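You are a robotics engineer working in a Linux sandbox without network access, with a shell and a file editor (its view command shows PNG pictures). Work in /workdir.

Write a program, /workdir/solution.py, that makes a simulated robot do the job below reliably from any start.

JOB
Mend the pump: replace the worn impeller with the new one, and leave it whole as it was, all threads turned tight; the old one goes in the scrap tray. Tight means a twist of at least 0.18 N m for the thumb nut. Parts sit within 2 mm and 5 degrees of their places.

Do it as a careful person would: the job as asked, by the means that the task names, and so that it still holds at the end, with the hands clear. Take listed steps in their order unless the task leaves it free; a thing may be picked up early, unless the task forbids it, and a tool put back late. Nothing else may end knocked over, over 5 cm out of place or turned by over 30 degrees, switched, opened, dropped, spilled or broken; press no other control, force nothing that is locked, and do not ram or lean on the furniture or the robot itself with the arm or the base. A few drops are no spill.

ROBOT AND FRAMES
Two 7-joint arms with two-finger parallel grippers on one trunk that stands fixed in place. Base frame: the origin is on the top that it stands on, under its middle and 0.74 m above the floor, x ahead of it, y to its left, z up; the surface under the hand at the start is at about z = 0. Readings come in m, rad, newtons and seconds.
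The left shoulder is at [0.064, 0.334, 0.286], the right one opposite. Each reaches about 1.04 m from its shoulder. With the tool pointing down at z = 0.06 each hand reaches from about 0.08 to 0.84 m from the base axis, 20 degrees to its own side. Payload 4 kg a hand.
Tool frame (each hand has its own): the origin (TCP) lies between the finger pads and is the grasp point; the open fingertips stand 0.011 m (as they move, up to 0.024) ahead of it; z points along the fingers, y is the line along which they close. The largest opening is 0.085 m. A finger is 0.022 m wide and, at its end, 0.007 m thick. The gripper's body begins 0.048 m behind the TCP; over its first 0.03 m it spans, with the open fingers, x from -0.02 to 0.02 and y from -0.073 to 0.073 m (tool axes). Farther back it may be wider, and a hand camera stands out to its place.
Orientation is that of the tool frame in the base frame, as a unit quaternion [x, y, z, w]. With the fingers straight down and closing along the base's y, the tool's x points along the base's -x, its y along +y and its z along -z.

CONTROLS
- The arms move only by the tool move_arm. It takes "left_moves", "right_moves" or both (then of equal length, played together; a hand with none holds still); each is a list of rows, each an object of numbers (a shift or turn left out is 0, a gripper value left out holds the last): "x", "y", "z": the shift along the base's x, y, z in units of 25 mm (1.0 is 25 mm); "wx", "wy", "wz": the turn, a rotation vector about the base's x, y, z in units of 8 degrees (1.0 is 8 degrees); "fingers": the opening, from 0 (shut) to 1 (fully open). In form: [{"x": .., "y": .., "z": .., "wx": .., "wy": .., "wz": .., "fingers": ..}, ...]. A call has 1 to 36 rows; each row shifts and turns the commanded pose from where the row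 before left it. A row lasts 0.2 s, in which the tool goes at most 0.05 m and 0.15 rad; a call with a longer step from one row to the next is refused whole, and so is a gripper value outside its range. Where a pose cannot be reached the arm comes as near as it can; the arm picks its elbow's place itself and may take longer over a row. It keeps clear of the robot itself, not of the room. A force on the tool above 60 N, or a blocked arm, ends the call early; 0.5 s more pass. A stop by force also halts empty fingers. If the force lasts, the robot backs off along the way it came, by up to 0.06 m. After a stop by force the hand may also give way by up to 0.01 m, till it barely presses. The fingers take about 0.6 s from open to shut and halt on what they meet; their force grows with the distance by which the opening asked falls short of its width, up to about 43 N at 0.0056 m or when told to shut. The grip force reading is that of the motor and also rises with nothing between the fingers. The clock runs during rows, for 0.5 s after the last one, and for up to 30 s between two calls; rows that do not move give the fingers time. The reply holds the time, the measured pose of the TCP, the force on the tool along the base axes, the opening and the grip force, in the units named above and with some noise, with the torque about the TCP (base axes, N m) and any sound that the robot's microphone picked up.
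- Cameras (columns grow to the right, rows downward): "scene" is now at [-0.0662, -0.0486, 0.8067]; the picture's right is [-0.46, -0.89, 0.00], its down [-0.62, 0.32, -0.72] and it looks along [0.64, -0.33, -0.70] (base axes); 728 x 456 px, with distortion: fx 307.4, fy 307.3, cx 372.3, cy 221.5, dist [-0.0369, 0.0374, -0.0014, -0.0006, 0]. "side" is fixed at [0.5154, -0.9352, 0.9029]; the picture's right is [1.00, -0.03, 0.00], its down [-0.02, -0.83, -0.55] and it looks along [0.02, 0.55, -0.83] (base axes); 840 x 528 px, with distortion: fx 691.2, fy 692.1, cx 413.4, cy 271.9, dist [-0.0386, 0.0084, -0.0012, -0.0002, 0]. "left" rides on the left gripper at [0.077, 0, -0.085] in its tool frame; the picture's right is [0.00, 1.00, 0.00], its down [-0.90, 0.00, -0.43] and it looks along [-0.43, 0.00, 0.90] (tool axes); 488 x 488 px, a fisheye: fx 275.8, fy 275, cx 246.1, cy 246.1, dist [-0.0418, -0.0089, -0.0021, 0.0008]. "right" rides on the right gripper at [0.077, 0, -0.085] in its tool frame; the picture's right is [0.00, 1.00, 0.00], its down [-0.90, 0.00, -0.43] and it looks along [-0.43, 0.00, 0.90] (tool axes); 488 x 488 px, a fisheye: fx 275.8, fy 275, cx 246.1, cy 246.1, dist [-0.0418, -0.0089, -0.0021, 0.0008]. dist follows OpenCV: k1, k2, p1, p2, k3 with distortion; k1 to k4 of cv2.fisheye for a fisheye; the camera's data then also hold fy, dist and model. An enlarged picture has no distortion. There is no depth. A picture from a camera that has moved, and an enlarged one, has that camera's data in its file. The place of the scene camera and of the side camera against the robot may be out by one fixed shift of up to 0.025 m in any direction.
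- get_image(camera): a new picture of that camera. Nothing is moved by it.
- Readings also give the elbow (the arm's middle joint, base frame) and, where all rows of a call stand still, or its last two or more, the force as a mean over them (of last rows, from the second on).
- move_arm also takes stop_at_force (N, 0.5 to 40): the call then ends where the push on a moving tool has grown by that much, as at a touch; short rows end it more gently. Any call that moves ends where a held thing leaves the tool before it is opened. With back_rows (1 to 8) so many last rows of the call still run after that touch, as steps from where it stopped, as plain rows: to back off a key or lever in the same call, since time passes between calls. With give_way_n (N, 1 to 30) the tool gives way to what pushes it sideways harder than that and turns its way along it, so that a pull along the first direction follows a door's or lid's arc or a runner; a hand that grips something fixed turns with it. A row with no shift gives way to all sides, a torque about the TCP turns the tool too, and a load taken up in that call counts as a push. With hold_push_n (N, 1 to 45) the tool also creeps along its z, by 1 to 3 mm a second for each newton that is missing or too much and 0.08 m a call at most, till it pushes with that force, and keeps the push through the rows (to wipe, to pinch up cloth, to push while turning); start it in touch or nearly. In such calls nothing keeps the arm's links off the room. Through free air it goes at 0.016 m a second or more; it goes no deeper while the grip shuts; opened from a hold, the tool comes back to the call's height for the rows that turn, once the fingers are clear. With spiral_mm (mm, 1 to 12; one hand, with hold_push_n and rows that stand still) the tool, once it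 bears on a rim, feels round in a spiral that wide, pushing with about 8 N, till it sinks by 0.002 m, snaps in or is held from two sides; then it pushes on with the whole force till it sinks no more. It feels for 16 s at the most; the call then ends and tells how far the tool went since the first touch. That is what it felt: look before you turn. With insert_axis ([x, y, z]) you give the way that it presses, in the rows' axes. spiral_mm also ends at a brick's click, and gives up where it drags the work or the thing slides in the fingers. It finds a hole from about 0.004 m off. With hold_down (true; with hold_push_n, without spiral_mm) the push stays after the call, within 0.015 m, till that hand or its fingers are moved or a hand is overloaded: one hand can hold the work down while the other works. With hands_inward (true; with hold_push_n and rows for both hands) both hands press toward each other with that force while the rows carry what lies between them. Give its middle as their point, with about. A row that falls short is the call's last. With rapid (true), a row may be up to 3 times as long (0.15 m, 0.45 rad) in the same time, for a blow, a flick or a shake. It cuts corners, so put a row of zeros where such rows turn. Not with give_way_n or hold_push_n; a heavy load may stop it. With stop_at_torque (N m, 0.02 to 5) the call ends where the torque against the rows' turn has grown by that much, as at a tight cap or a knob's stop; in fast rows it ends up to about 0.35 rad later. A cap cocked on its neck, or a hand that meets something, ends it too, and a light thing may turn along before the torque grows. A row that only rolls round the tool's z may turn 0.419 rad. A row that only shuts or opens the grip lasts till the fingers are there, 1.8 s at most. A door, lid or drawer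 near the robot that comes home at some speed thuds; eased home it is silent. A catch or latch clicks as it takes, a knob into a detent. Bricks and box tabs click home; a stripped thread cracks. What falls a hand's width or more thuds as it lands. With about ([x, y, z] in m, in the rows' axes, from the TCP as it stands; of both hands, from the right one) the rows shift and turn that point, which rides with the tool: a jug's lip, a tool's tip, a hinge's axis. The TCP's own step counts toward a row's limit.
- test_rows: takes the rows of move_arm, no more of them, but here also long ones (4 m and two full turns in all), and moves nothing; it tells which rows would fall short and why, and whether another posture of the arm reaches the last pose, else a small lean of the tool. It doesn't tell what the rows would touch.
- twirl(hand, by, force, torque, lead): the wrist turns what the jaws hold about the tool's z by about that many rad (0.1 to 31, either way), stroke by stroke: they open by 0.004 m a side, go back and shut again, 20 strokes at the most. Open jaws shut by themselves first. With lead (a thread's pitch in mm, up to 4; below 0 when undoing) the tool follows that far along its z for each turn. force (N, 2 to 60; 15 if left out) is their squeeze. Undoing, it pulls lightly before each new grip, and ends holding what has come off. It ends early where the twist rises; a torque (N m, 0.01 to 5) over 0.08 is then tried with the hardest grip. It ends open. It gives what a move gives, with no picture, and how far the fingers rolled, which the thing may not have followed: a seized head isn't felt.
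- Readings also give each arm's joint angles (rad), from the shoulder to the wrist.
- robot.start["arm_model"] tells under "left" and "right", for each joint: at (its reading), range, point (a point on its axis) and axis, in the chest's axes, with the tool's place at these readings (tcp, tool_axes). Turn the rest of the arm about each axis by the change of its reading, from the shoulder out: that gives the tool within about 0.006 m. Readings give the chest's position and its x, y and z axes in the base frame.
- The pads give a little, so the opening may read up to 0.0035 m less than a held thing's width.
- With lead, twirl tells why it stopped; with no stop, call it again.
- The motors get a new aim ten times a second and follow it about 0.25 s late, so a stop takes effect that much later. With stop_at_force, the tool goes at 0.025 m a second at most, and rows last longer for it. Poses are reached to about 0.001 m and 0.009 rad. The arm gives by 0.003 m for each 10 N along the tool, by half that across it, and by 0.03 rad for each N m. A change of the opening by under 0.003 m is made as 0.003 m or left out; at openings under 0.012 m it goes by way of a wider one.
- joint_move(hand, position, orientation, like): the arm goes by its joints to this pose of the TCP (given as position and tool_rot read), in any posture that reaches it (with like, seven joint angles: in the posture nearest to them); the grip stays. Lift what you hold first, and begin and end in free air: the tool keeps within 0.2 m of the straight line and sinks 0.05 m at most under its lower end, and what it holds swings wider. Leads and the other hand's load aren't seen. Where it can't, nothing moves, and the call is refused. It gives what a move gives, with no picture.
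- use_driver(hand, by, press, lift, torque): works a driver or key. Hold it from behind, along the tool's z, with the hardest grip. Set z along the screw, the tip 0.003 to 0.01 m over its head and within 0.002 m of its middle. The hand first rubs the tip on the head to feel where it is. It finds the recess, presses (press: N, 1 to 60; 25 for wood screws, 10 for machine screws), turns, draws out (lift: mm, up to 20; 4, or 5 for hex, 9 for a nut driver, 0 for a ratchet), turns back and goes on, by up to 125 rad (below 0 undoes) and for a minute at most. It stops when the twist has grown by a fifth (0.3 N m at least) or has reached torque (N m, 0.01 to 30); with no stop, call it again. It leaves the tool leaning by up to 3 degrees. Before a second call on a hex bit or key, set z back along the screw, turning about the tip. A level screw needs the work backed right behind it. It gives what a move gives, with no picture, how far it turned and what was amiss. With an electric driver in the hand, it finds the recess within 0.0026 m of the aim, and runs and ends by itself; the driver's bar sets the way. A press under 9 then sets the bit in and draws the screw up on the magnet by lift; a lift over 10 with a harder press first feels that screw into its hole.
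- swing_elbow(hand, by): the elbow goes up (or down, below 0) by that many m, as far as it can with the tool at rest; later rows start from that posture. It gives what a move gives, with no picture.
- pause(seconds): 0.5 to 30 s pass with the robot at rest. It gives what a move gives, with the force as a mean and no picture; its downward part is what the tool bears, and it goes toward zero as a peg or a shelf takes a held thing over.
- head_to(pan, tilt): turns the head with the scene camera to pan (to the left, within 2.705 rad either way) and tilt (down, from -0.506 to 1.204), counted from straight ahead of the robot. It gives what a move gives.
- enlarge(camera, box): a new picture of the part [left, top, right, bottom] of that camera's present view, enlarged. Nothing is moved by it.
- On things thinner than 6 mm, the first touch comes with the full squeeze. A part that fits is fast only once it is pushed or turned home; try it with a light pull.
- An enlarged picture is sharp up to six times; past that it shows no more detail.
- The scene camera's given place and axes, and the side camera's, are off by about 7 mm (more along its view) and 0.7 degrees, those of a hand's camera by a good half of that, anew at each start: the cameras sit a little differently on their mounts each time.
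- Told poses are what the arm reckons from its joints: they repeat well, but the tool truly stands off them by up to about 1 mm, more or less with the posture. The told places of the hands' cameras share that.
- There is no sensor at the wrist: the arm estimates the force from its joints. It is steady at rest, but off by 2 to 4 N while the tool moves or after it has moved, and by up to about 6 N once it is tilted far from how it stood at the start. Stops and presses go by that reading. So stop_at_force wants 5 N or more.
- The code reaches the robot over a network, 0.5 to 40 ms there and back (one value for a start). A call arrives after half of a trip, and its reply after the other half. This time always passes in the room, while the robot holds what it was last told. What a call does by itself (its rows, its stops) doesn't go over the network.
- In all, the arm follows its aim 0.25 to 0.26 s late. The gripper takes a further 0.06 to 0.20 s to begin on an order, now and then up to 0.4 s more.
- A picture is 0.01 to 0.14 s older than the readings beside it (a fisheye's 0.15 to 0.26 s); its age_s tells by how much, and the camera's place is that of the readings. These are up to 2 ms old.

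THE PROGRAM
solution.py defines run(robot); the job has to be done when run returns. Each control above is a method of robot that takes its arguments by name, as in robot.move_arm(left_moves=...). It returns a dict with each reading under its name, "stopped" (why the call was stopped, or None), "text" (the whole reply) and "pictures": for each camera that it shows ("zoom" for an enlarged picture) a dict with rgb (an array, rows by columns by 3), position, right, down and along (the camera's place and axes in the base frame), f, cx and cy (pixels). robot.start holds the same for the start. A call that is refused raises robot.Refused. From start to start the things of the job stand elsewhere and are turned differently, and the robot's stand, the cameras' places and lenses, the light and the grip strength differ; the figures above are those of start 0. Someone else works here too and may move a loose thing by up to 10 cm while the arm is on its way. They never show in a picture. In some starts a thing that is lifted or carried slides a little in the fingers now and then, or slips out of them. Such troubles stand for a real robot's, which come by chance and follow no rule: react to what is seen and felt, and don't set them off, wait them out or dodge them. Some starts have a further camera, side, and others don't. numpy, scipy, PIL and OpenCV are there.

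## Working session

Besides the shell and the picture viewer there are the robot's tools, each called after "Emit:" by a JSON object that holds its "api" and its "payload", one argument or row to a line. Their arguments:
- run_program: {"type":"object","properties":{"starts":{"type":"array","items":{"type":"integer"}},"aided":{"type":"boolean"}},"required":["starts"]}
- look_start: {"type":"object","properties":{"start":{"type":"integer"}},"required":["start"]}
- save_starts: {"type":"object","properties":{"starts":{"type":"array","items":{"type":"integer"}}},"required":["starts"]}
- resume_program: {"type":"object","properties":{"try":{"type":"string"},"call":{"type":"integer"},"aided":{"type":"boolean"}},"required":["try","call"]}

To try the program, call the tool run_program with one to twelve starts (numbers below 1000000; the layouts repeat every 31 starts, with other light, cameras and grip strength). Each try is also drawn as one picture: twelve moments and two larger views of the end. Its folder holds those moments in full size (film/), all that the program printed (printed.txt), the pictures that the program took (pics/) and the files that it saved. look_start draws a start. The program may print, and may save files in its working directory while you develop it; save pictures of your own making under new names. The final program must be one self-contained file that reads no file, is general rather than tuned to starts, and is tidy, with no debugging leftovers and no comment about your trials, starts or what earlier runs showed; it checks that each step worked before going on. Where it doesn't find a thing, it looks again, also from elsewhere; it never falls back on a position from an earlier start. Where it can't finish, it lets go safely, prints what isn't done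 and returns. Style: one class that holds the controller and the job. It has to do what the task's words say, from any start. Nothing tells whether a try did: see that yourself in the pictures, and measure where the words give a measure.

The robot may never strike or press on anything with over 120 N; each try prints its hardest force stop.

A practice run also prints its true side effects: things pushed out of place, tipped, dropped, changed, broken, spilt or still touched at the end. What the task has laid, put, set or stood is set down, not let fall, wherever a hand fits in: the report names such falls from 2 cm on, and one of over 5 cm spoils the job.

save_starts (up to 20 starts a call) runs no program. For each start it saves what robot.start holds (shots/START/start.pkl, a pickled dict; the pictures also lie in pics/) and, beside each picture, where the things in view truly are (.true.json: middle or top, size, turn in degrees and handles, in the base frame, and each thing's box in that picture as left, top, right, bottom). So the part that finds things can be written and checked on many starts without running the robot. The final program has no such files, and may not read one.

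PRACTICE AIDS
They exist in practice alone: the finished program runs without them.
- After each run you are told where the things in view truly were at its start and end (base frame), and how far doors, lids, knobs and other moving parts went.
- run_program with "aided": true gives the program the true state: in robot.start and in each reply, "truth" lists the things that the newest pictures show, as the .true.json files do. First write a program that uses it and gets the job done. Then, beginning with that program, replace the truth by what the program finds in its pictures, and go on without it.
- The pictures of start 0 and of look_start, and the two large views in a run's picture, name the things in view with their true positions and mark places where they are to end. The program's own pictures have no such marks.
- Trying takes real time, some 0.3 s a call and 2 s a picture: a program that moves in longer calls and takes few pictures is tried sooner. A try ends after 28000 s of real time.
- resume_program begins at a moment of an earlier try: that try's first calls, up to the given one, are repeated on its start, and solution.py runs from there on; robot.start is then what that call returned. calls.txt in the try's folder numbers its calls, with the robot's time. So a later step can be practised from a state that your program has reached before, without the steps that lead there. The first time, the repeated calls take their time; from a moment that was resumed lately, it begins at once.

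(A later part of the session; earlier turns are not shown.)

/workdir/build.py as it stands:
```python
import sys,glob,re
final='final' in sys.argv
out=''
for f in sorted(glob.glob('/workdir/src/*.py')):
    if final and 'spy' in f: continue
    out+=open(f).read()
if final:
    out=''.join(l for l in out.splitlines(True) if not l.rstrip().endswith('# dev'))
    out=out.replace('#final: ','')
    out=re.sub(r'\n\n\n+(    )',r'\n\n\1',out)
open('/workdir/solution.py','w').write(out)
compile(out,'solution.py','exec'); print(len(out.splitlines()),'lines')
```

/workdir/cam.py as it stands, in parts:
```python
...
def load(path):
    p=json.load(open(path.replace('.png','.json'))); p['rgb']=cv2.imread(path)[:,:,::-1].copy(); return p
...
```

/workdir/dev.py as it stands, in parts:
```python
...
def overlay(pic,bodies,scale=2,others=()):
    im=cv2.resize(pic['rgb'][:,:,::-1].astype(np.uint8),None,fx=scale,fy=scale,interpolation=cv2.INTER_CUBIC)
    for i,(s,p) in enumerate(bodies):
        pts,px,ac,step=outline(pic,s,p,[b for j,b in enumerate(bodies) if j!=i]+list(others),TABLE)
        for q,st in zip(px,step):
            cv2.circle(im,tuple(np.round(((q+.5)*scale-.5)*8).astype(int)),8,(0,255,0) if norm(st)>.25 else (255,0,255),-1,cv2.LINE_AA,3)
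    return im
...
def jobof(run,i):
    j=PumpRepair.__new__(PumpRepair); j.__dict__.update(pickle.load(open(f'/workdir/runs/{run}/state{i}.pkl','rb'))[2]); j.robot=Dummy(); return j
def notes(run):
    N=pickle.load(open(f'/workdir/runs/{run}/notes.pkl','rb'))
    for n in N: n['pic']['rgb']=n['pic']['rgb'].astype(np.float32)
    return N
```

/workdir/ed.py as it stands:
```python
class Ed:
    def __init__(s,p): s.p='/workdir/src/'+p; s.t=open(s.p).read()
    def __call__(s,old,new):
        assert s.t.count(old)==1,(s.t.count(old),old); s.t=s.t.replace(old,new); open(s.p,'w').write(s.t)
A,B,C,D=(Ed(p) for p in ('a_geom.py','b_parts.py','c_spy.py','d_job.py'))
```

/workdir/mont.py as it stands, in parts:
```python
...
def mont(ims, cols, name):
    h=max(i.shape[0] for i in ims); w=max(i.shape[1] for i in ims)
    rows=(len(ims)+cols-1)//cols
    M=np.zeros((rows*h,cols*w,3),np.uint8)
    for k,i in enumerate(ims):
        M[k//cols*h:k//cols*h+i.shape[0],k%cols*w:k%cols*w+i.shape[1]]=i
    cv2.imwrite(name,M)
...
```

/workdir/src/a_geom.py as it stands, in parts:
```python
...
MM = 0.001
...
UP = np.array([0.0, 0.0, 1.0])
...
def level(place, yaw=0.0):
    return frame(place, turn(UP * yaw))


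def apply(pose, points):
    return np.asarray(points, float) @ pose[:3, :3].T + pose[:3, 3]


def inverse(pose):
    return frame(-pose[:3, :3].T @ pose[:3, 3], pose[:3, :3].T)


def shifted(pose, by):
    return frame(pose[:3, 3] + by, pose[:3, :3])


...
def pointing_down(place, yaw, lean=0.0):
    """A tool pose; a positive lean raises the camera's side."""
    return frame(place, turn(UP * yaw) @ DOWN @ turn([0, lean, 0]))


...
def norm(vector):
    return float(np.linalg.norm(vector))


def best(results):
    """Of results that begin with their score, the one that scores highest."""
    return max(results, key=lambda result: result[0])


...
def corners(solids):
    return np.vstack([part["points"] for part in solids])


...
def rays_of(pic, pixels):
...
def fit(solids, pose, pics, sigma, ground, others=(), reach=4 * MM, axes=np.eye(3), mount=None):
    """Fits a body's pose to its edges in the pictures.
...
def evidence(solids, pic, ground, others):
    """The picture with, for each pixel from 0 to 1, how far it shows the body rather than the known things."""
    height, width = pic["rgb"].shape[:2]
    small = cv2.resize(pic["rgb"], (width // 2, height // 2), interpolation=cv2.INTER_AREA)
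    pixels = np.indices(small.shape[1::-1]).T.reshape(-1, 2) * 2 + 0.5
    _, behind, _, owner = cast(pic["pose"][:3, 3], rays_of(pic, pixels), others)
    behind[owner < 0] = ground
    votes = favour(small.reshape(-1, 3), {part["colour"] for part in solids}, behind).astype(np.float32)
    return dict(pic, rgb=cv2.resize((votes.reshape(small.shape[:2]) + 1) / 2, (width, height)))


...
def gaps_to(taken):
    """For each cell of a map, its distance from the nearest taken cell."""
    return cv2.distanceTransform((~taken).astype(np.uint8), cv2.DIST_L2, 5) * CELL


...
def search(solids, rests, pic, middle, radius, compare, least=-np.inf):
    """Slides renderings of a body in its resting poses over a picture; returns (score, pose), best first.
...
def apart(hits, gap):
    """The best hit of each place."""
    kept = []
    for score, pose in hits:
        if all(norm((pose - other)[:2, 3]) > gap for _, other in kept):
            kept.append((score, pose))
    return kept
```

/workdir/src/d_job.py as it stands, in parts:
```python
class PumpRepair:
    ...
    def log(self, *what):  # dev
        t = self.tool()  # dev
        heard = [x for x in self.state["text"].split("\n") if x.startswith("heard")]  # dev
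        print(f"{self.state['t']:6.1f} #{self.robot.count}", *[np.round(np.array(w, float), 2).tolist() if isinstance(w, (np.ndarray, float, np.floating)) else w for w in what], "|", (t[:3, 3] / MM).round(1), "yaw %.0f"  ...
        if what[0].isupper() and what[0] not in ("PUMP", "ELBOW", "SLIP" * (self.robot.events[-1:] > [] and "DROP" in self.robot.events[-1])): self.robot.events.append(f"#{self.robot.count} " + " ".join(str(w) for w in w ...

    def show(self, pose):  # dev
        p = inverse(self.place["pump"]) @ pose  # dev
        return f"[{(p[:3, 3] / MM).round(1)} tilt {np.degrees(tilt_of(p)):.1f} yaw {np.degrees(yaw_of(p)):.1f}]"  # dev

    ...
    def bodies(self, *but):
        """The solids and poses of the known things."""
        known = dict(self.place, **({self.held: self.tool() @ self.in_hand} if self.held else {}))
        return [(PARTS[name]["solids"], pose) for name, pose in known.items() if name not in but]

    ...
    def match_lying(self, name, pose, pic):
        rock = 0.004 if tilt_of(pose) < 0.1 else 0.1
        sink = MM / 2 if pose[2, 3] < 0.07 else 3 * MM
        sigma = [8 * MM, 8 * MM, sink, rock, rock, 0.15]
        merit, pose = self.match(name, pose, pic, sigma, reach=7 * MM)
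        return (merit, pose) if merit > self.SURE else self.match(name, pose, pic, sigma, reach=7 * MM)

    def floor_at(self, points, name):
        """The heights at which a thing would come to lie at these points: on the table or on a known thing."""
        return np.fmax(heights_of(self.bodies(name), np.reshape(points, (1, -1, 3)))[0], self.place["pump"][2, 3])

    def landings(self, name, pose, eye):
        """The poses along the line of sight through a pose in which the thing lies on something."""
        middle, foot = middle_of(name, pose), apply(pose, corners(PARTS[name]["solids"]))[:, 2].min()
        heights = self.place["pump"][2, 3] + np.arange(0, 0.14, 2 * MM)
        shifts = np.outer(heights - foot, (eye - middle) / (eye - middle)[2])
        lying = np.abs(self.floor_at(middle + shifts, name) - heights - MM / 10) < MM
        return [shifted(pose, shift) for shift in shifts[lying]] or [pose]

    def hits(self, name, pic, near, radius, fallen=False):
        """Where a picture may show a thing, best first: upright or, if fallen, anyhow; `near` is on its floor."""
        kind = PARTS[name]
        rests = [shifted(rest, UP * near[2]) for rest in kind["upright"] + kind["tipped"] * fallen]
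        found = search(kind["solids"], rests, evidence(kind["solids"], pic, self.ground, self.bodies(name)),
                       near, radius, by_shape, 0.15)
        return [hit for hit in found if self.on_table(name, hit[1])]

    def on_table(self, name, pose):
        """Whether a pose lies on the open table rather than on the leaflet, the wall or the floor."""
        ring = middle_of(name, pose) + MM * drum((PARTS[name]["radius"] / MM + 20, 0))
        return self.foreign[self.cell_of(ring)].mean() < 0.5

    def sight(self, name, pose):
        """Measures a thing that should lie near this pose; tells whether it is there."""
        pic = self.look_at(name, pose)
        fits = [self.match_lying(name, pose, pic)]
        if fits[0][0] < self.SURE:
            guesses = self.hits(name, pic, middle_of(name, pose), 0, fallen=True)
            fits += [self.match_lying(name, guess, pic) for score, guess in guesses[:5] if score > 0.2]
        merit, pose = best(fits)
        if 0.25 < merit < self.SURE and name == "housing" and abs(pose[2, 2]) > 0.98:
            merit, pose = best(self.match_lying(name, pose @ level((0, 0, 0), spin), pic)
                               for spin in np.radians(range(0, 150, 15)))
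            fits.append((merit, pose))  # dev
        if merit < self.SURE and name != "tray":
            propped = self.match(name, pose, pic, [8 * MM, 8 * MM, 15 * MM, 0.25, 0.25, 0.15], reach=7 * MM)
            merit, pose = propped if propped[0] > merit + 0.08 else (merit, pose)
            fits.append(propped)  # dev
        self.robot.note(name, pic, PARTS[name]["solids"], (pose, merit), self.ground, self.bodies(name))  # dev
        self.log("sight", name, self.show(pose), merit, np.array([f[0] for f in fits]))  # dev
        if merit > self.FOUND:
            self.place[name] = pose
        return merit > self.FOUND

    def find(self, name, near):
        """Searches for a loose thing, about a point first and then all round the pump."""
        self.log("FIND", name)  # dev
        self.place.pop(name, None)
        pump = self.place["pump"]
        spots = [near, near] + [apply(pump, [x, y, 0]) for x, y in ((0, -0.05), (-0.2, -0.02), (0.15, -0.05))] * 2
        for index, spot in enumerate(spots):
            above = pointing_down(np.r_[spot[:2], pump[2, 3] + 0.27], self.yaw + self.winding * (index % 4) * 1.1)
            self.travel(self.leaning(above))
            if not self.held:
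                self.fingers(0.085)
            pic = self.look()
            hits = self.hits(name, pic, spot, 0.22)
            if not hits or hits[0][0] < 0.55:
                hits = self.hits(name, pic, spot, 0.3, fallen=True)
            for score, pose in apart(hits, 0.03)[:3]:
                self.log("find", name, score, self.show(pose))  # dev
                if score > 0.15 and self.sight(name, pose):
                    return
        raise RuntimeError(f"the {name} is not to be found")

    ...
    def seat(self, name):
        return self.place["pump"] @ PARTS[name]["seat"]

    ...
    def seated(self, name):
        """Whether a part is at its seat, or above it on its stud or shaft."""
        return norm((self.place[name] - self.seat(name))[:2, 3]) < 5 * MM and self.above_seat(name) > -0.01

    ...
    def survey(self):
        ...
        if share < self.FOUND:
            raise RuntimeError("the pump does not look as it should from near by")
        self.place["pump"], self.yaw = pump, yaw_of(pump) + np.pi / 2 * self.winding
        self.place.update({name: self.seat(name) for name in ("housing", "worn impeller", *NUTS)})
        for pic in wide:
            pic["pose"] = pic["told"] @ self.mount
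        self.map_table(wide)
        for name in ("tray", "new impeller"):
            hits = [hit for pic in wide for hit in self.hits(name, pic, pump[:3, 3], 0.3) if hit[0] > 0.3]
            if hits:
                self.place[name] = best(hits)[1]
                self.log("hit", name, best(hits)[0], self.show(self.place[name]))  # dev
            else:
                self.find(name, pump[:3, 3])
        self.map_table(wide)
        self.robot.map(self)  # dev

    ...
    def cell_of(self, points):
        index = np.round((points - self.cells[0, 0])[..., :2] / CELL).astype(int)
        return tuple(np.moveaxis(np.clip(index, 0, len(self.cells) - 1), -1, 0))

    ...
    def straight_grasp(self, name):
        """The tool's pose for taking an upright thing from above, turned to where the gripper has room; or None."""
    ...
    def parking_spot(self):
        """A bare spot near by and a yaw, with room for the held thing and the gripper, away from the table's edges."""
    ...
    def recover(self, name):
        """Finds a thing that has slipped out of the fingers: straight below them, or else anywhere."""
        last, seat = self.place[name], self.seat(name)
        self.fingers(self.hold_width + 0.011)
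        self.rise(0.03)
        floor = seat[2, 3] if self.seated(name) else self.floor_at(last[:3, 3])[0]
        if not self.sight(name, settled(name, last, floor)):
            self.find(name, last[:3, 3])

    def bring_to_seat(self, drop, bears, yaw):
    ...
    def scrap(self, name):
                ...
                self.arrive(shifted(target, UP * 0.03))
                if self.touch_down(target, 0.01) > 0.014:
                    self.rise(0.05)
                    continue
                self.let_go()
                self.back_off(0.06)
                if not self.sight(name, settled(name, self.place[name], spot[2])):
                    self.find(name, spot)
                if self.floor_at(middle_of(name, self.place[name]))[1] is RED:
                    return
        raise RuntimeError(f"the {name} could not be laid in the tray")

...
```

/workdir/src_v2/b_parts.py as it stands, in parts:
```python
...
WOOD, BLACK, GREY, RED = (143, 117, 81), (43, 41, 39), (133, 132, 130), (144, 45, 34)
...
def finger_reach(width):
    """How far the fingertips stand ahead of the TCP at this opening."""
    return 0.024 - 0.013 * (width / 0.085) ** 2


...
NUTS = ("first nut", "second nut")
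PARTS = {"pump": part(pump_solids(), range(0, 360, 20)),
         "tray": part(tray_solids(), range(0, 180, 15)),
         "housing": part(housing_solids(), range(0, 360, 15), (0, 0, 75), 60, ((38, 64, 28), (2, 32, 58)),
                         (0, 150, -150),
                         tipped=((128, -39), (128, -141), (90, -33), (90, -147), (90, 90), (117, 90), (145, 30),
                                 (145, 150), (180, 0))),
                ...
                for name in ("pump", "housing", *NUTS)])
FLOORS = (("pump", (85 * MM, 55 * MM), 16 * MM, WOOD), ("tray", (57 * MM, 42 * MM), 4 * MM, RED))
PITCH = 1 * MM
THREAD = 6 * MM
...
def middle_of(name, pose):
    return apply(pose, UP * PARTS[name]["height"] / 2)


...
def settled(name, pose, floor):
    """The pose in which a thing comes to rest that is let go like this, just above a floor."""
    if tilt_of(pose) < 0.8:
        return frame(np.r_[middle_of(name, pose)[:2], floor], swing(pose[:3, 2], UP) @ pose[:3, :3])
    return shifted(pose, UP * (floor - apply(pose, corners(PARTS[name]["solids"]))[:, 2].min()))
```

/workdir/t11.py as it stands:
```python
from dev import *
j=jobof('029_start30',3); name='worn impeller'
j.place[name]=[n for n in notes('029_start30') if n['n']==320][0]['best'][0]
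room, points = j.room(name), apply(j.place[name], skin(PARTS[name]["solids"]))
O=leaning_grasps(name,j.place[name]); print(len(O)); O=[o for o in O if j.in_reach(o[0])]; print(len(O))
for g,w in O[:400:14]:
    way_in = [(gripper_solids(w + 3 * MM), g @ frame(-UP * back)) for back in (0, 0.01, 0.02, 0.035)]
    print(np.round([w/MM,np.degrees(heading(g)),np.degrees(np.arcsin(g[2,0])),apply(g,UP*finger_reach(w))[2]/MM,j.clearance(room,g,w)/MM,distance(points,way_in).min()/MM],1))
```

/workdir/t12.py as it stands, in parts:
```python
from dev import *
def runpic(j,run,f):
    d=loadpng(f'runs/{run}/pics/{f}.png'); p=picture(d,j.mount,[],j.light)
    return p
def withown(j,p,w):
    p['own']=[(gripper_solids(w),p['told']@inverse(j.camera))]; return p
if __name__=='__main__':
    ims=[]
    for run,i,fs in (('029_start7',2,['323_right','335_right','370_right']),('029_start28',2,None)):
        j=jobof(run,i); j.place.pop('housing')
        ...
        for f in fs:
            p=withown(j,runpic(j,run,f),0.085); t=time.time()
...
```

```bash
cd /workdir && python3 - <<'EOF'
from ed import *
A('''def skin(solids):''','''def lowest(solids, pose):
    return apply(pose, corners(solids))[:, 2].min()


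def skin(solids):''')
B('''    return shifted(pose, UP * (floor - apply(pose, corners(PARTS[name]["solids"]))[:, 2].min()))''','''    return shifted(pose, UP * (floor - lowest(PARTS[name]["solids"], pose)))''')
D('''        share, pose = best(fit(solids, pose @ level((0, 0, 0), spin), [pic], sigma, self.ground, others, **options)
                           for spin in PARTS[name]["spins"])
''','''        starts = [pose @ level((0, 0, 0), spin) for spin in PARTS[name]["spins"]]
        share, pose = best(fit(solids, start, [pic], sigma, self.ground, others, **options) for start in starts
                           if abs(lowest(solids, start) - lowest(solids, pose)) < 3 * MM)
''')
D('''        middle, foot = middle_of(name, pose), apply(pose, corners(PARTS[name]["solids"]))[:, 2].min()
''','''        middle, foot = middle_of(name, pose), lowest(PARTS[name]["solids"], pose)
''')
D('''        lowest = apply(tool @ self.in_hand, corners(PARTS[self.held]["solids"]))[:, 2].min()
        return shifted(tool, place - np.r_[middle_of(self.held, tool @ self.in_hand)[:2], lowest])
''','''        thing = tool @ self.in_hand
        return shifted(tool, place - np.r_[middle_of(self.held, thing)[:2], lowest(PARTS[self.held]["solids"], thing)])
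''')
D('''        nearest = apply(inverse(grasp) @ self.place[name], corners(PARTS[name]["solids"]))[:, 2].min()
        back = finger_reach(width) - nearest + 8 * MM
''','''        back = finger_reach(width) - lowest(PARTS[name]["solids"], inverse(grasp) @ self.place[name]) + 8 * MM
''')
EOF
cat > t13.py <<'EOF'
from t12 import *
ims=[]
for run,i in (('029_start7',2),('029_start28',2)):
    j=jobof(run,i); j.place.pop('housing'); name='housing'
    for n in notes(run):
        if n['name']!=name or n['n']<268: continue
        p=n['pic']; t=time.time(); ax=rays_of(p,np.array([243.5,243.5]))[0]; near=p['pose'][:3,3]+ax*(0.03-p['pose'][2,3])/ax[2]; near[2]=j.place['pump'][2,3]
        h=j.hits(name,p,near,0,True); print(run,n['n'],round(time.time()-t,1),len(h),'was',round(n['best'][1],2),j.show(n['best'][0]))
        R=[]
        for s,q in h[:4]:
            if s<.3: continue
            t=time.time(); m,r=j.match_lying(name,q,p); print('   ',round(s,2),j.show(q),round(m,2),j.show(r),round(time.time()-t,1)); R.append((m,r))
        if R: ims.append(cv2.resize(overlay(p,[(PARTS[name]['solids'],best(R)[1])],1),(488,488)))
mont(ims,4,'v/m.png')
EOF
python3 t13.py
```

```text
029_start7 270 0.4 192 was 0.0 [[-246.   -70.6   -0. ] tilt 0.0 yaw 0.0]
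    0.3 [[-148.8  -66.    42.2] tilt 90.0 yaw 44.9] 0.13 [[-145.4  -62.8   42.2] tilt 102.2 yaw 46.1] 0.4
029_start7 276 0.4 192 was 0.02 [[-170.  -103.7    0.1] tilt 0.0 yaw 114.3]
    0.38 [[-160.6  -31.9   50.8] tilt 128.0 yaw 144.9] 0.15 [[-151.8  -26.6   50.8] tilt 139.5 yaw 137.3] 0.4
    0.38 [[-174.6  -57.    29.1] tilt 90.0 yaw 84.9] 0.1 [[-171.7  -55.7   29.2] tilt 88.8 yaw 100.9] 0.2
    0.38 [[-154.8  -24.2   42.2] tilt 90.0 yaw 124.9] 0.08 [[-153.8  -24.8   42.2] tilt 85.8 yaw 140.0] 0.3
    0.37 [[-159.3  -43.2   60.9] tilt 145.0 yaw 104.9] 0.09 [[-160.1  -41.4   60.9] tilt 141.7 yaw 104.8] 0.7
029_start7 285 0.4 192 was 0.15 [[-158.2  -26.     0. ] tilt 0.0 yaw 96.0]
    0.67 [[-156.8  -13.4   50.8] tilt 128.0 yaw -15.1] 0.74 [[-159.3  -13.    50.7] tilt 128.4 yaw -16.1] 0.2
    0.63 [[-127.6    3.4   42.2] tilt 90.0 yaw 24.9] 0.24 [[-129.7    0.3   42.1] tilt 90.1 yaw 26.8] 0.3
    0.63 [[-126.2   -4.2   41.5] tilt 117.0 yaw -115.1] 0.19 [[-123.8   -8.5   41.6] tilt 119.0 yaw -121.0] 0.2
    0.61 [[-145.3   24.5   42.2] tilt 90.0 yaw -135.1] 0.25 [[-145.4   24.6   42.1] tilt 95.6 yaw -128.0] 0.4
029_start7 287 0.4 192 was 0.04 [[-159.4  -96.     0. ] tilt 0.0 yaw -130.7]
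    0.44 [[-162.2  -27.7   41.5] tilt 117.0 yaw 84.9] 0.15 [[-161.3  -25.1   41.6] tilt 124.0 yaw 90.4] 0.2
    0.41 [[-169.4  -31.    29.1] tilt 90.0 yaw 84.9] 0.14 [[-175.7  -33.2   29.2] tilt 89.3 yaw 93.1] 0.2
    0.41 [[-161.4  -37.6   41.5] tilt 117.0 yaw 104.9] 0.13 [[-159.8  -39.1   41.6] tilt 119.7 yaw 115.2] 0.2
    0.41 [[-159.6  -18.1   41.5] tilt 117.0 yaw 64.9] 0.12 [[-158.7  -16.6   41.6] tilt 121.0 yaw 61.9] 0.2
029_start7 303 0.4 192 was 0.22 [[-153.2  -17.6    0.1] tilt 0.1 yaw -72.1]
    0.64 [[-161.7  -13.9   50.8] tilt 128.0 yaw -15.1] 0.72 [[-159.8  -12.9   50.1] tilt 128.5 yaw -16.4] 0.5
    0.59 [[-144.2   14.1   50.8] tilt 128.0 yaw 124.9] 0.24 [[-146.    12.6   50.7] tilt 125.9 yaw 135.5] 0.4
    0.58 [[-135.     2.    60.9] tilt 145.0 yaw -35.1] 0.23 [[-134.9   -3.1   60.8] tilt 141.9 yaw 175.5] 0.6
    0.58 [[-136.1   -6.8   50.8] tilt 128.0 yaw 4.9] 0.33 [[-135.8  -12.7   50.8] tilt 127.9 yaw -6.3] 0.5
029_start7 327 0.4 192 was 0.1 [[-152.8  -19.1    0.1] tilt 0.0 yaw -106.9]
    0.61 [[-160.   -16.6   50.8] tilt 128.0 yaw -15.1] 0.72 [[-159.2  -12.9   50.7] tilt 128.4 yaw -16.3] 0.2
    0.58 [[-126.    11.2   50.8] tilt 128.0 yaw -175.1] 0.26 [[-132.     7.8   50.8] tilt 128.4 yaw -179.2] 0.4
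    0.57 [[-161.6   -0.1   41.5] tilt 117.0 yaw 84.9] 0.2 [[-159.8   -4.6   41.6] tilt 126.9 yaw 89.4] 0.2
    0.57 [[-136.5    4.2   60.9] tilt 145.0 yaw 4.9] 0.21 [[-133.2    2.7   60.8] tilt 137.8 yaw 166.5] 0.7
029_start28 268 0.4 192 was 0.0 [[-132.    40.6   -0. ] tilt 0.0 yaw -67.5]
    0.51 [[-184.7   91.5   42.2] tilt 90.0 yaw 145.0] 0.21 [[-188.2   90.4   42.1] tilt 90.7 yaw 138.4] 0.4
    0.49 [[-170.1   86.9   50.8] tilt 128.0 yaw -135.0] 0.21 [[-172.    87.4   50.8] tilt 137.4 yaw -123.3] 0.4
    0.47 [[-187.5   82.2   50.8] tilt 128.0 yaw 165.0] 0.22 [[-181.9   85.2   50.8] tilt 140.7 yaw 132.1] 0.4
    0.47 [[-187.7   90.1   42.2] tilt 90.0 yaw -95.0] 0.25 [[-196.7   84.5   42.1] tilt 100.9 yaw -90.7] 0.3
029_start28 274 0.3 192 was 0.22 [[-192.2   82.2    0.1] tilt 0.1 yaw -52.6]
    0.84 [[-212.9   75.4   29.1] tilt 90.0 yaw 125.0] 0.72 [[-210.5   71.7   29.2] tilt 90.1 yaw 127.7] 0.1
    0.79 [[-208.3   63.1   42.2] tilt 90.0 yaw 5.0] 0.57 [[-206.9   67.1   42.1] tilt 90.3 yaw 1.5] 0.3
    0.73 [[-210.2   73.1   42.2] tilt 90.0 yaw -115.0] 0.39 [[-209.    66.3   41.9] tilt 94.8 yaw 103.5] 0.3
    0.7 [[-206.4   73.7   41.5] tilt 117.0 yaw 125.0] 0.3 [[-208.6   72.4   41.5] tilt 100.9 yaw 130.0] 0.2
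029_start28 297 0.3 192 was 0.18 [[-185.    75.6    0. ] tilt 0.0 yaw -71.0]
    0.83 [[-212.7   78.1   29.1] tilt 90.0 yaw 125.0] 0.83 [[-210.5   71.8   29.1] tilt 90.0 yaw 137.1] 0.2
    0.78 [[-206.2   76.5   41.5] tilt 117.0 yaw 125.0] 0.38 [[-208.5   72.9   41.5] tilt 105.9 yaw 132.1] 0.2
    0.78 [[-211.7   69.4   42.2] tilt 90.0 yaw 5.0] 0.54 [[-212.1   72.3   42.2] tilt 87.2 yaw 8.1] 0.3
    0.74 [[-213.6   79.5   42.2] tilt 90.0 yaw -115.0] 0.42 [[-211.2   74.9   42.2] tilt 87.4 yaw -113.3] 0.3
029_start28 321 0.3 179 was 0.97 [[-210.    71.3   29. ] tilt 90.0 yaw 137.0]
    0.82 [[-211.6   77.5   29.1] tilt 90.0 yaw 125.0] 0.97 [[-210.    71.3   29. ] tilt 90.0 yaw 137.0] 0.1
    0.79 [[-210.6   68.8   42.2] tilt 90.0 yaw 5.0] 0.45 [[-208.9   69.8   42.1] tilt 89.4 yaw 6.6] 0.3
    0.72 [[-205.1   75.9   41.5] tilt 117.0 yaw 125.0] 0.4 [[-205.9   71.6   41.5] tilt 105.7 yaw 143.4] 0.2
    0.7 [[-208.9   75.3   42.2] tilt 90.0 yaw -115.0] 0.5 [[-209.3   68.2   42. ] tilt 94.9 yaw -113.4] 0.3
```

View /workdir/v/m.png

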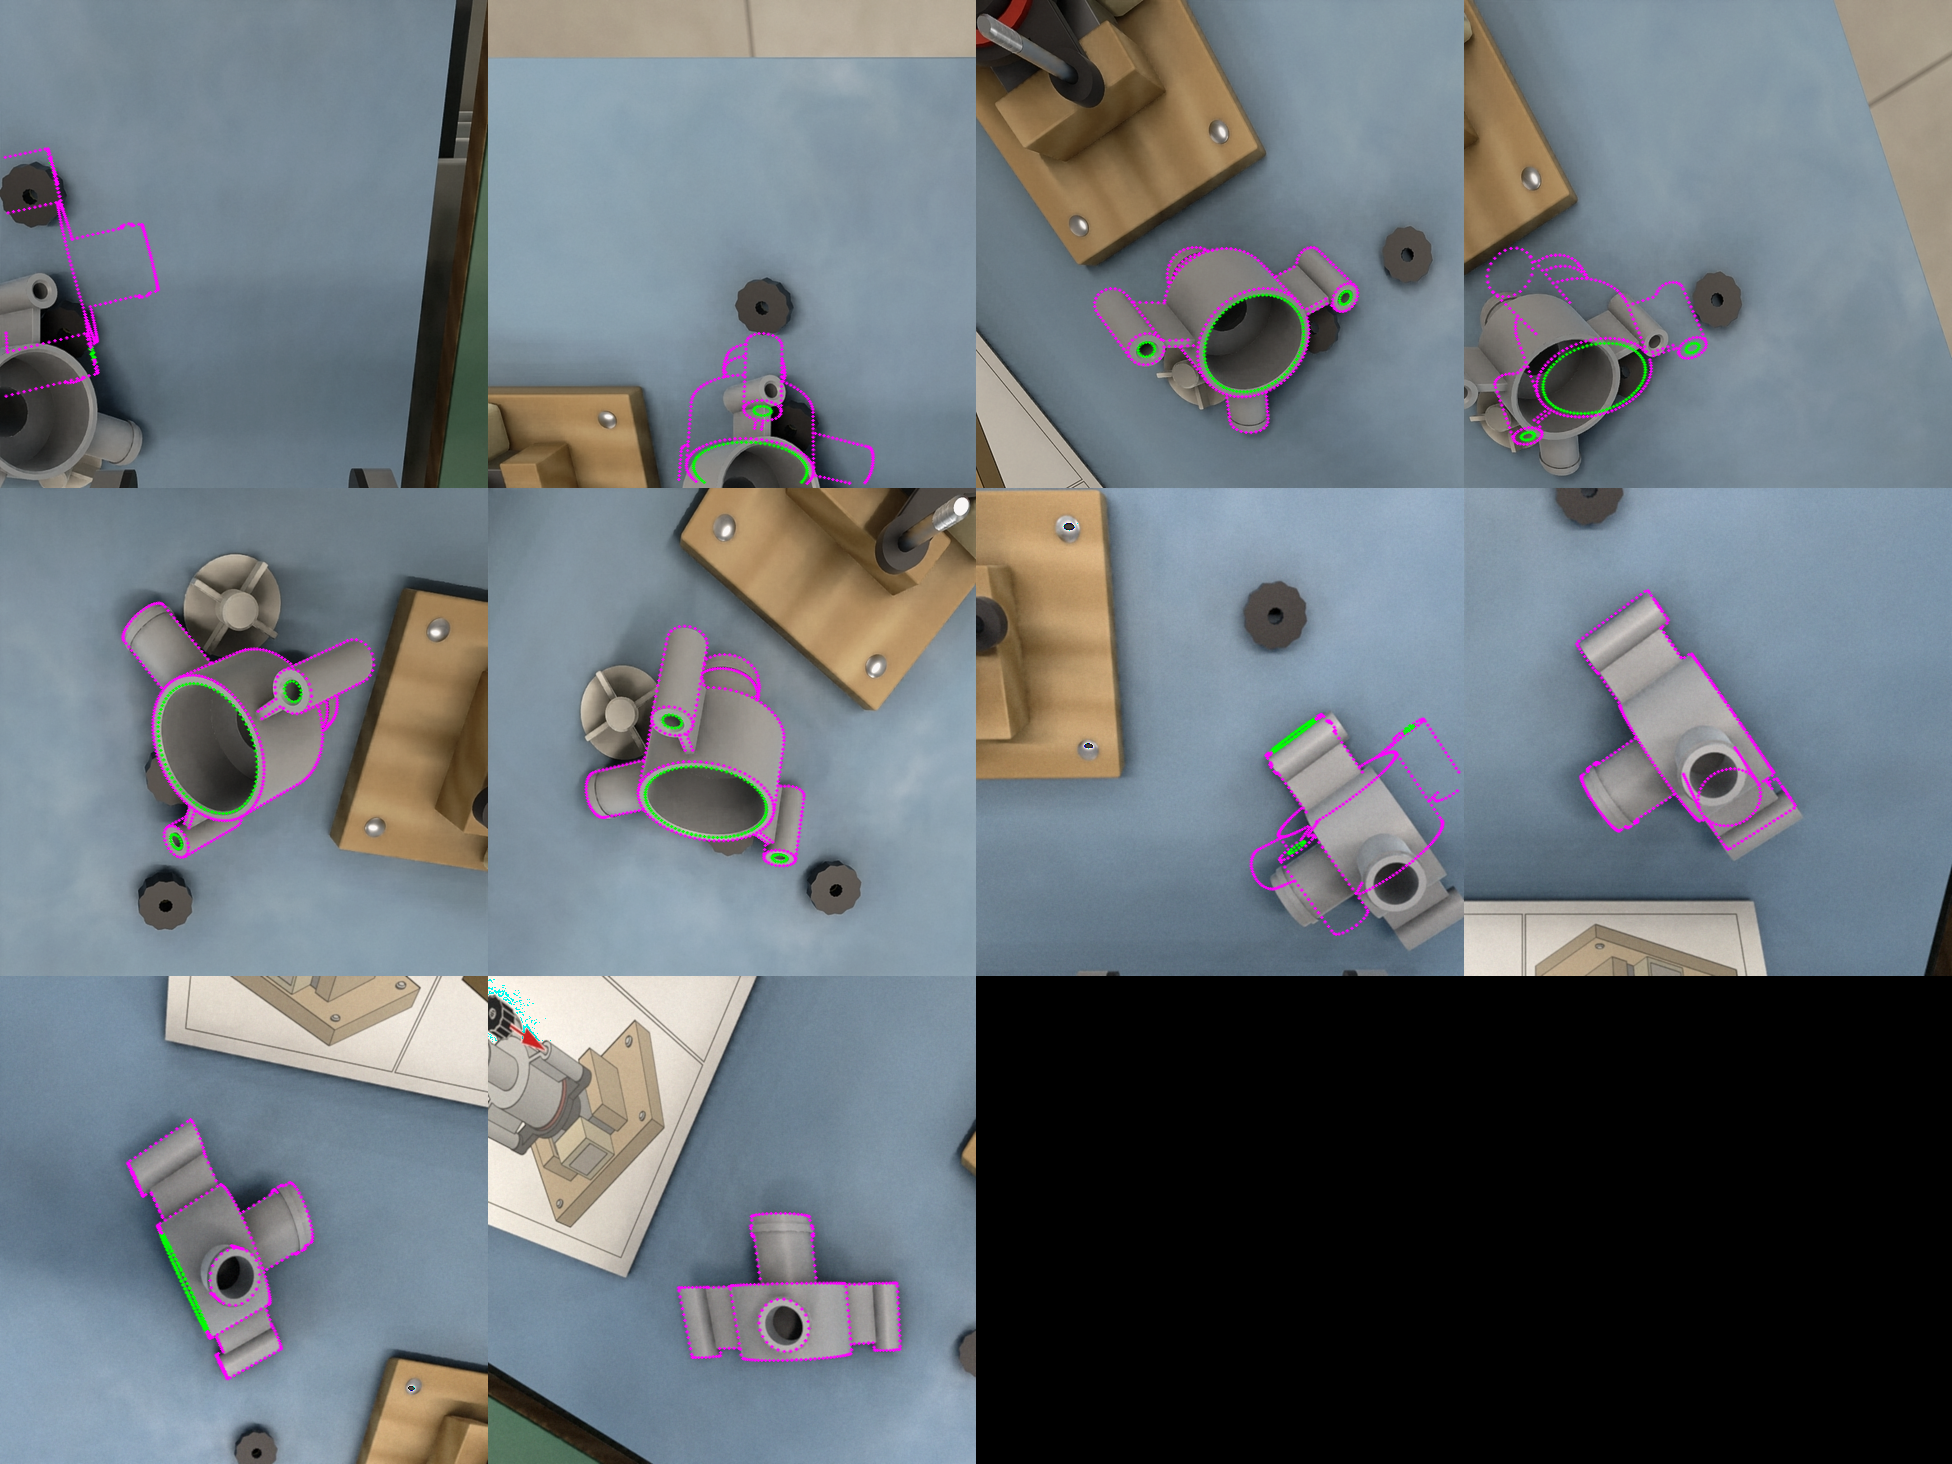

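```bash
cd /workdir && python3 - <<'EOF'
from ed import *
A('''cv2.resize((votes.reshape(small.shape[:2]) + 1) / 2, (width, height)))''','''cv2.resize(np.maximum(votes, 0).reshape(small.shape[:2]), (width, height)))''')
B('''FLOORS = (("pump", (85 * MM, 55 * MM), 16 * MM, WOOD), ("tray", (57 * MM, 42 * MM), 4 * MM, RED))
''','')
t=D.t
old=t[t.index('    def hits('):t.index('    def on_table(')]
D(old,'''    def hits(self, name, pic, near, radius, fallen=False):
        """Where a picture may show a thing, best first: upright or, if fallen, anyhow; `near` is on its floor."""
        kind = PARTS[name]
        rests = [shifted(rest, UP * near[2]) for rest in kind["upright"] + kind["tipped"] * fallen]
        found = search(kind["solids"], rests, evidence(kind["solids"], pic, self.ground, self.bodies(name)),
                       near, radius, by_shape, 0.15)
        return [hit for hit in found if hit[0] > 0.3 and self.on_table(name, hit[1])]

''')
D('''            guesses = self.hits(name, pic, middle_of(name, pose), 0, fallen=True)
            fits += [self.match_lying(name, guess, pic) for score, guess in guesses[:5] if score > 0.2]
''','''            foot = np.r_[middle_of(name, pose)[:2], lowest(PARTS[name]["solids"], pose)]
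            fits += [self.match_lying(name, guess, pic) for _, hit in self.hits(name, pic, foot, 0, fallen=True)[:6]
                     for guess in self.landings(name, hit, pic)]
''')
D('''    def landings(self, name, pose, eye):
        """The poses along the line of sight through a pose in which the thing lies on something."""
        middle, foot = middle_of(name, pose), lowest(PARTS[name]["solids"], pose)
''','''    def landings(self, name, pose, pic):
        """The poses along a picture's line of sight through a pose in which the thing lies on something."""
        eye, middle, foot = pic["pose"][:3, 3], middle_of(name, pose), lowest(PARTS[name]["solids"], pose)
''')
D('''            hits = self.hits(name, pic, spot, 0.22)
            if not hits or hits[0][0] < 0.55:
                hits = self.hits(name, pic, spot, 0.3, fallen=True)
            for score, pose in apart(hits, 0.03)[:3]:
                self.log("find", name, score, self.show(pose))  # dev
                if score > 0.15 and self.sight(name, pose):
                    return
''','''            for score, pose in apart(self.hits(name, pic, spot, 0.3, fallen=True), 0.04)[:3]:
                self.log("find", name, score, self.show(pose))  # dev
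                if self.sight(name, self.landings(name, pose, pic)[0]):
                    return
''')
D('''        spots = [near, near] + [''','''        spots = [np.r_[near[:2], pump[2, 3]]] * 2 + [''')
D('''            above = pointing_down(np.r_[spot[:2], pump[2, 3] + 0.27], self.yaw''','''            above = pointing_down(spot + UP * 0.27, self.yaw''')
D('''pump[:3, 3], 0.3) if hit[0] > 0.3]''','''pump[:3, 3], 0.3) if hit[0] > 0.5]''')
D('''        floor = seat[2, 3] if self.seated(name) else self.floor_at(last[:3, 3])[0]
        if not self.sight(name, settled(name, last, floor)):
            self.find(name, last[:3, 3])
''','''        floor = seat[2, 3] if self.seated(name) else self.floor_at(middle_of(name, last), name)[0]
        if not self.sight(name, settled(name, last, floor)):
            self.find(name, last[:3, 3])
        for other in ("housing", "new impeller", *NUTS):
            if other != name and not self.seated(other) and norm((self.place[other] - self.place[name])[:3, 3]) < 0.1:
                self.sight(other, self.place[other])
''')
D('''                if self.floor_at(middle_of(name, self.place[name]))[1] is RED:
''','''                if (np.abs(middle_of(name, inverse(self.place["tray"]) @ self.place[name])) < [0.05, 0.035, 0.026]).all():
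''')
EOF
grep -n "floor_at\|FLOORS" src/*.py; cat t9.py | head -30
```

```text
src/d_job.py:228:    def floor_at(self, points, name):
src/d_job.py:237:        lying = np.abs(self.floor_at(middle + shifts, name) - heights - MM / 10) < MM
src/d_job.py:615:        floor = seat[2, 3] if self.seated(name) else self.floor_at(middle_of(name, last), name)[0]
from dev import *
import sys
from collections import defaultdict
out=defaultdict(list)
for run in sys.argv[1:]:
    for n in pickle.load(open(f'{run}/notes.pkl','rb')):
        if n['name']=='pump': continue
        pic=dict(n['pic'],rgb=n['pic']['rgb'].astype(np.float32))
        l=likeness(n['solids'],n['best'][0],pic,n['ground'],n['others'])
        out[n['name'].replace('first ','').replace('second ','')].append((round(float(l),2),round(float(n['best'][1]),2),run[-7:],n['n']))
for k,v in out.items(): print(k,len(v),sorted(v)[:14])
```

```bash
cd /workdir && python3 - <<'EOF'
from ed import *
D("self.landings(name, pose, pic)[0]","self.landings(name, pose, pic)[-1]")
EOF
grep -n "ELBOW\|SHORT\|DROP\|LEANING\|Error" runs/029_start28/log.txt | cut -c1-220; awk '$1>=262 && $1<=400 && $2!="pause" && $2!="enlarge" && $2!="get_image"' runs/029_start28/trace.txt | sed -E 's/\{[^}]*\}//; s/F \[.*gf [0-9.]+//' | cut -c1-150 | awk 'NR%3==0' | head -50; for r in runs/02[78]*; do echo -n "$(grep -c ELBOW $r/log.txt) "; done
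```

```text
10:  53.7 #32 ELBOW | [ 432.4 -473.3  230.8] yaw -120 F [ 1.2 -0.4  0.3] w 85.1 j7 1.253 el [ 0.16 -0.42  0.68] 
11:  61.0 #35 ELBOW | [ 442.1 -462.7  181.8] yaw 45 F [ 0.   0.9 -0.7] w 85.1 j7 -1.927 el [ 0.21 -0.36  0.68] 
36: 360.4 #244 ELBOW | [ 635.3 -592.6  181.4] yaw -135 F [ 0.9  0.1 -0.7] w 36.5 j7 1.122 el [ 0.34 -0.5   0.55] 
44: 379.8 #264 DROP housing | [ 486.9 -487.9  201.6] yaw 45 F [-0.3 -0.7 -1.4] w 27.9 j7 -1.395 el [ 0.31 -0.25  0.61] 
69: 618.3 #315 ELBOW | [ 333.  -360.2  270.4] yaw 171 F [ 0.5 -0.3  0. ] w 85.1 j7 -0.197 el [ 0.04 -0.38  0.7 ] 
81: 676.1 #340 SHORT [18.26, -67.6, 0.34] [0.0, 0.0, -0.0] | [ 519.  -593.3  180.7] yaw 45 F [ 0.1  0.9 -0.3] w 14.1 j7 -1.03 el [ 0.44 -0.29  0.46] 
82: 677.0 #341 ELBOW | [ 518.7 -593.1  180.9] yaw 45 F [0.3 0.5 0.1] w 14.1 j7 -1.037 el [ 0.44 -0.29  0.47] 
83: 677.7 #342 SHORT [17.76, -67.1, 0.14] [0.0, 0.0, -0.0] | [ 519.5 -593.8  180.9] yaw 45 F [0.2 0.2 0.7] w 14.1 j7 -1.04 el [ 0.44 -0.29  0.47] 
84: 678.5 #343 ELBOW | [ 519.9 -593.9  181. ] yaw 45 F [0.2 0.2 0.7] w 14.1 j7 -1.04 el [ 0.44 -0.29  0.47] 
98:    raise RuntimeError("the arm does not get where it has to go")
99:RuntimeError: the arm does not get where it has to go
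265 move_arm 1  t 384.3 [0.4258, -0.3669, 0.2014]  q [0.822, 0.538, 1.353, 1.941, -0.579, 1.15, -1.599] [] 
270 move_arm 1  t 389.9 [0.4259, -0.3666, 0.2701]  q [0.932, 0.454, 1.477, 1.808, -0.466, 1.314, -1.691] [] 
277 move_arm 1  t 426.4 [0.4261, -0.3665, 0.2699]  q [0.386, 0.194, 0.585, 1.796, -0.112, 1.183, -1.023] [] 
282 move_arm 1  t 459.6 [0.4261, -0.3665, 0.2698]  q [0.386, 0.195, 0.585, 1.794, -0.112, 1.183, -1.023] [] 
285 move_arm 1  t 463.4 [0.4525, -0.5235, 0.2699]  q [-0.541, 0.344, -0.11, 1.562, 0.038, 1.236, 0.272] [] 
290 move_arm 3  t 497.4 [0.4521, -0.5234, 0.2697]  q [-1.107, 0.538, -1.03, 1.538, 0.463, 1.337, 0.981] [] 
293 move_arm 1  t 500.5 [0.3328, -0.3603, 0.2703]  q [-1.475, -0.012, -1.309, 1.988, -0.019, 1.159, 1.121] [] 
300 move_arm 11  t 543.3 [0.5589, -0.629, 0.2697]  q [-0.738, 0.737, -0.466, 0.963, 0.312, 1.501, -1.991] [] 
305 move_arm 1  t 576.5 [0.5584, -0.6288, 0.2699]  q [-0.74, 0.731, -0.468, 0.972, 0.312, 1.494, -1.993] [] 
308 move_arm 1  t 580.3 [0.4529, -0.5226, 0.2699]  q [-1.138, 0.564, -1.108, 1.545, 0.517, 1.347, -1.274] [] 
313 move_arm 3  t 614.2 [0.4535, -0.5228, 0.2704]  q [-1.227, 0.873, -1.604, 1.541, 0.873, 1.602, -0.487] [] 
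316 move_arm 1  t 619.0 [0.333, -0.3602, 0.2703]  q [-1.655, 0.143, -1.642, 1.991, 0.152, 1.161, -0.197] [] 
324 move_arm 6  t 656.2 [0.3331, -0.3602, 0.2701]  q [-1.944, 0.024, -1.812, 1.993, 0.035, 1.15, -2.234] [] 
327 move_arm 1  t 661.6 [0.4887, -0.4873, 0.1642]  q [-2.939, -0.672, -2.173, 1.672, -0.599, 1.124, -1.415] [] 
332 move_arm 4  t 666.2 [0.4889, -0.4871, 0.1187]  q [-2.941, -0.759, -2.168, 1.728, -0.709, 1.049, -1.33] [] 
335 move_arm 1  t 668.8 [0.4883, -0.487, 0.1186]  q [-2.941, -0.757, -2.166, 1.731, -0.71, 1.047, -1.326] [] 
338 move_arm 5  t 673.2 [0.4885, -0.4871, 0.1465]  q [-2.916, -0.724, -2.124, 1.696, -0.672, 1.114, -1.356] [] 
341 swing_elbow 0  t 677.0 [0.5187, -0.5931, 0.1809]  q [-3.061, -1.108, -1.567, 1.374, -1.112, 1.653, -1.037] [] 
346 move_arm 1  t 679.4 [0.5199, -0.5938, 0.181]  q [-3.063, -1.108, -1.569, 1.368, -1.112, 1.655, -1.04] [] 
353 move_arm 4  t 687.6 [0.3124, -0.4357, 0.0608]  q [-2.646, -1.133, -1.508, 2.365, -1.206, 1.281, -0.518] [] 
356 move_arm 3  t 692.8 [0.3137, -0.4341, 0.0845]  q [-2.609, -1.084, -1.447, 2.339, -1.126, 1.3, -0.569] [] 
5 7 5 4 4 7 4 6 5 5 4 4 4 5 5 6 5 5 4 5 6 6 4 4 
```

```bash
cd /workdir && python3 - <<'EOF'
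from ed import *
A('''.T], 5).reshape(-1, 3) for part in solids])''','''.T], 9).reshape(-1, 3) for part in solids])''')
B('''    points = apply(pose, corners(kind["solids"]))
    yaws =''','''    points = apply(pose, skin(kind["solids"]))
    yaws =''')
B('''        usable = np.flatnonzero((covered > 0.35) & (free > MM) & (free_after > -3 * MM))
''','''        local = (points - line[4]) @ axes
        beside = local[np.abs(np.abs(local[:, 1]) - width / 2 - 8 * MM) < 6.5 * MM] - offsets[:, None]
        blocked = ((np.abs(beside[..., 0]) < 12 * MM) & (beside[..., 2] < MM / 2)).any(1)
        usable = np.flatnonzero((covered > 0.35) & (free > MM) & (free_after > -3 * MM) & ~blocked)
''')
D('''        self.shoulder = self.wrist = self.span = self.winding = None''','''        self.shoulder = self.wrist = self.upper_arm = self.forearm = self.winding = None''')
D('''        self.span = norm(joints[3] - joints[1]) + norm(joints[5] - joints[3])
''','''        self.upper_arm, self.forearm = norm(joints[3] - joints[1]), norm(joints[5] - joints[3])
''')
D('''        return 0.35 * self.span + spare < norm(apply(pose, self.wrist) - self.shoulder) < 0.955 * self.span - spare
''','''        """Whether the arm is neither stretched nor folded at a pose, and its elbow cannot pass over the shoulder."""
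        out, span = apply(pose, self.wrist) - self.shoulder, self.upper_arm + self.forearm
        return (0.35 * span + spare < norm(out) < 0.955 * span - spare
                and norm(out - UP * self.upper_arm) > self.forearm + 0.045)
''')
EOF
cat >> dev.py <<'EOF'
_jobof=jobof
def jobof(run,i):
    j=_jobof(run,i)
    if 'span' in j.__dict__: j.upper_arm=0.425*j.span/.735; j.forearm=j.span-j.upper_arm
    return j
EOF
python3 - <<'EOF'
import pickle,numpy as np
s=pickle.load(open('/workdir/shots/0/start.pkl','rb')); J=np.array(s['arm_model']['right']['point']); print(np.linalg.norm(J[3]-J[1]),np.linalg.norm(J[5]-J[3]))
EOF
time python3 t11.py | head -20
cat > t14.py <<'EOF'
from dev import *
import re,os
for run in sorted(glob.glob('runs/02[78]_*')):
    run=run[5:]; j=jobof(run,2); out=[]
    j.can_travel=lambda p:True
    j.held='housing'; j.hold_width=.028; g=j.straight_grasp.__func__; j.held=None; j.log=lambda *a:None
    G=j.straight_grasp('housing'); j.in_hand=inverse(G)@j.place.pop('housing'); j.held='housing'; j.aim=shifted(G,UP*.06); j.tool=lambda state=None: j.aim
    spot,yaw=j.parking_spot(); room=j.room(); c=j.cell_of(spot)
    print(run,(apply(inverse(j.place['pump']),spot)/MM).round(),round(min(room[0][c],gaps_to(~j.free)[c])/MM-59),round(gaps_to(j.foreign)[c]/MM-59),round(norm((spot-j.shoulder)[:2]),2),end=' | ')
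EOF
python3 t14.py
```

```text
0.4208105036711893 0.3143536543449114
528
139
[14.   8.7 -9.  15.3 42.4  0.9]
[ 14.  158.7   9.   16.9  43.2   1.4]
[ 14.    8.7 -18.   14.5  43.2   1.1]
[ 14.    8.7 -18.   16.4  43.2   1.5]
[ 14.   38.7 -18.   17.9  39.2   0.9]
[ 14.    8.7 -27.   20.2  43.2   1.3]
[ 14.    8.7 -27.   19.3  43.9   1.5]
[ 14.  158.7  54.   21.7  34.4   1.5]
[  14.  -141.3   45.    22.1   46.4    0.8]
[  14.  -171.3   45.    21.4   42.4    1.3]
027_start0 [-204.   90.   -0.] 44 67 0.39 | 027_start1 [-246.   82.    0.] 27 27 0.36 | 027_start11 [-128. -121.   -0.] 11 19 0.31 | 027_start12 [-221.   90.    0.] 48 48 0.43 | 027_start14 [-221.  260.    0.] 45 45 0.54 | 027_start2 [-240. -111.   -0.] 25 31 0.37 | 027_start3 [ 76. 133.   0.] 11 15 0.61 | 027_start4 [-220.  -63.   -0.] 11 51 0.3 | 027_start5 [-220.   91.    0.] 48 48 0.43 | 027_start6 [-212.   82.    0.] 44 59 0.43 | 027_start8 [-195.   99.    0.] 46 69 0.45 | 027_start9 [-212.  116.   -0.] 44 60 0.41 | 028_start15 [-229.  -70.   -0.] 27 45 0.32 | 028_start16 [-203.   91.   -0.] 43 64 0.39 | 028_start17 [-221.   73.   -0.] 39 39 0.41 | 028_start18 [-212.   99.    0.] 54 54 0.42 | 028_start19 [-203.  108.   -0.] 61 70 0.45 | 028_start20 [-229.   65.   -0.] 37 37 0.4 | 028_start21 [-229.   65.   -0.] 41 42 0.36 | 028_start22 [-212.   99.   -0.] 55 58 0.39 | 028_start23 [-204.   90.    0.] 43 59 0.39 | 028_start24 [-212.  184.    0.] 55 55 0.54 | 028_start25 [-212.   82.    0.] 42 52 0.38 | 028_start26 [-196.  131.   -0.] 49 73 0.5 | 
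real	0m1.500s
user	0m1.507s
sys	0m0.121s
```

```bash
cd /workdir && python3 build.py && cat drops.json
```

```text
1627 lines
{"per_step":1,"rate":0.035,"parts":["nut","housing","impeller"]}
```

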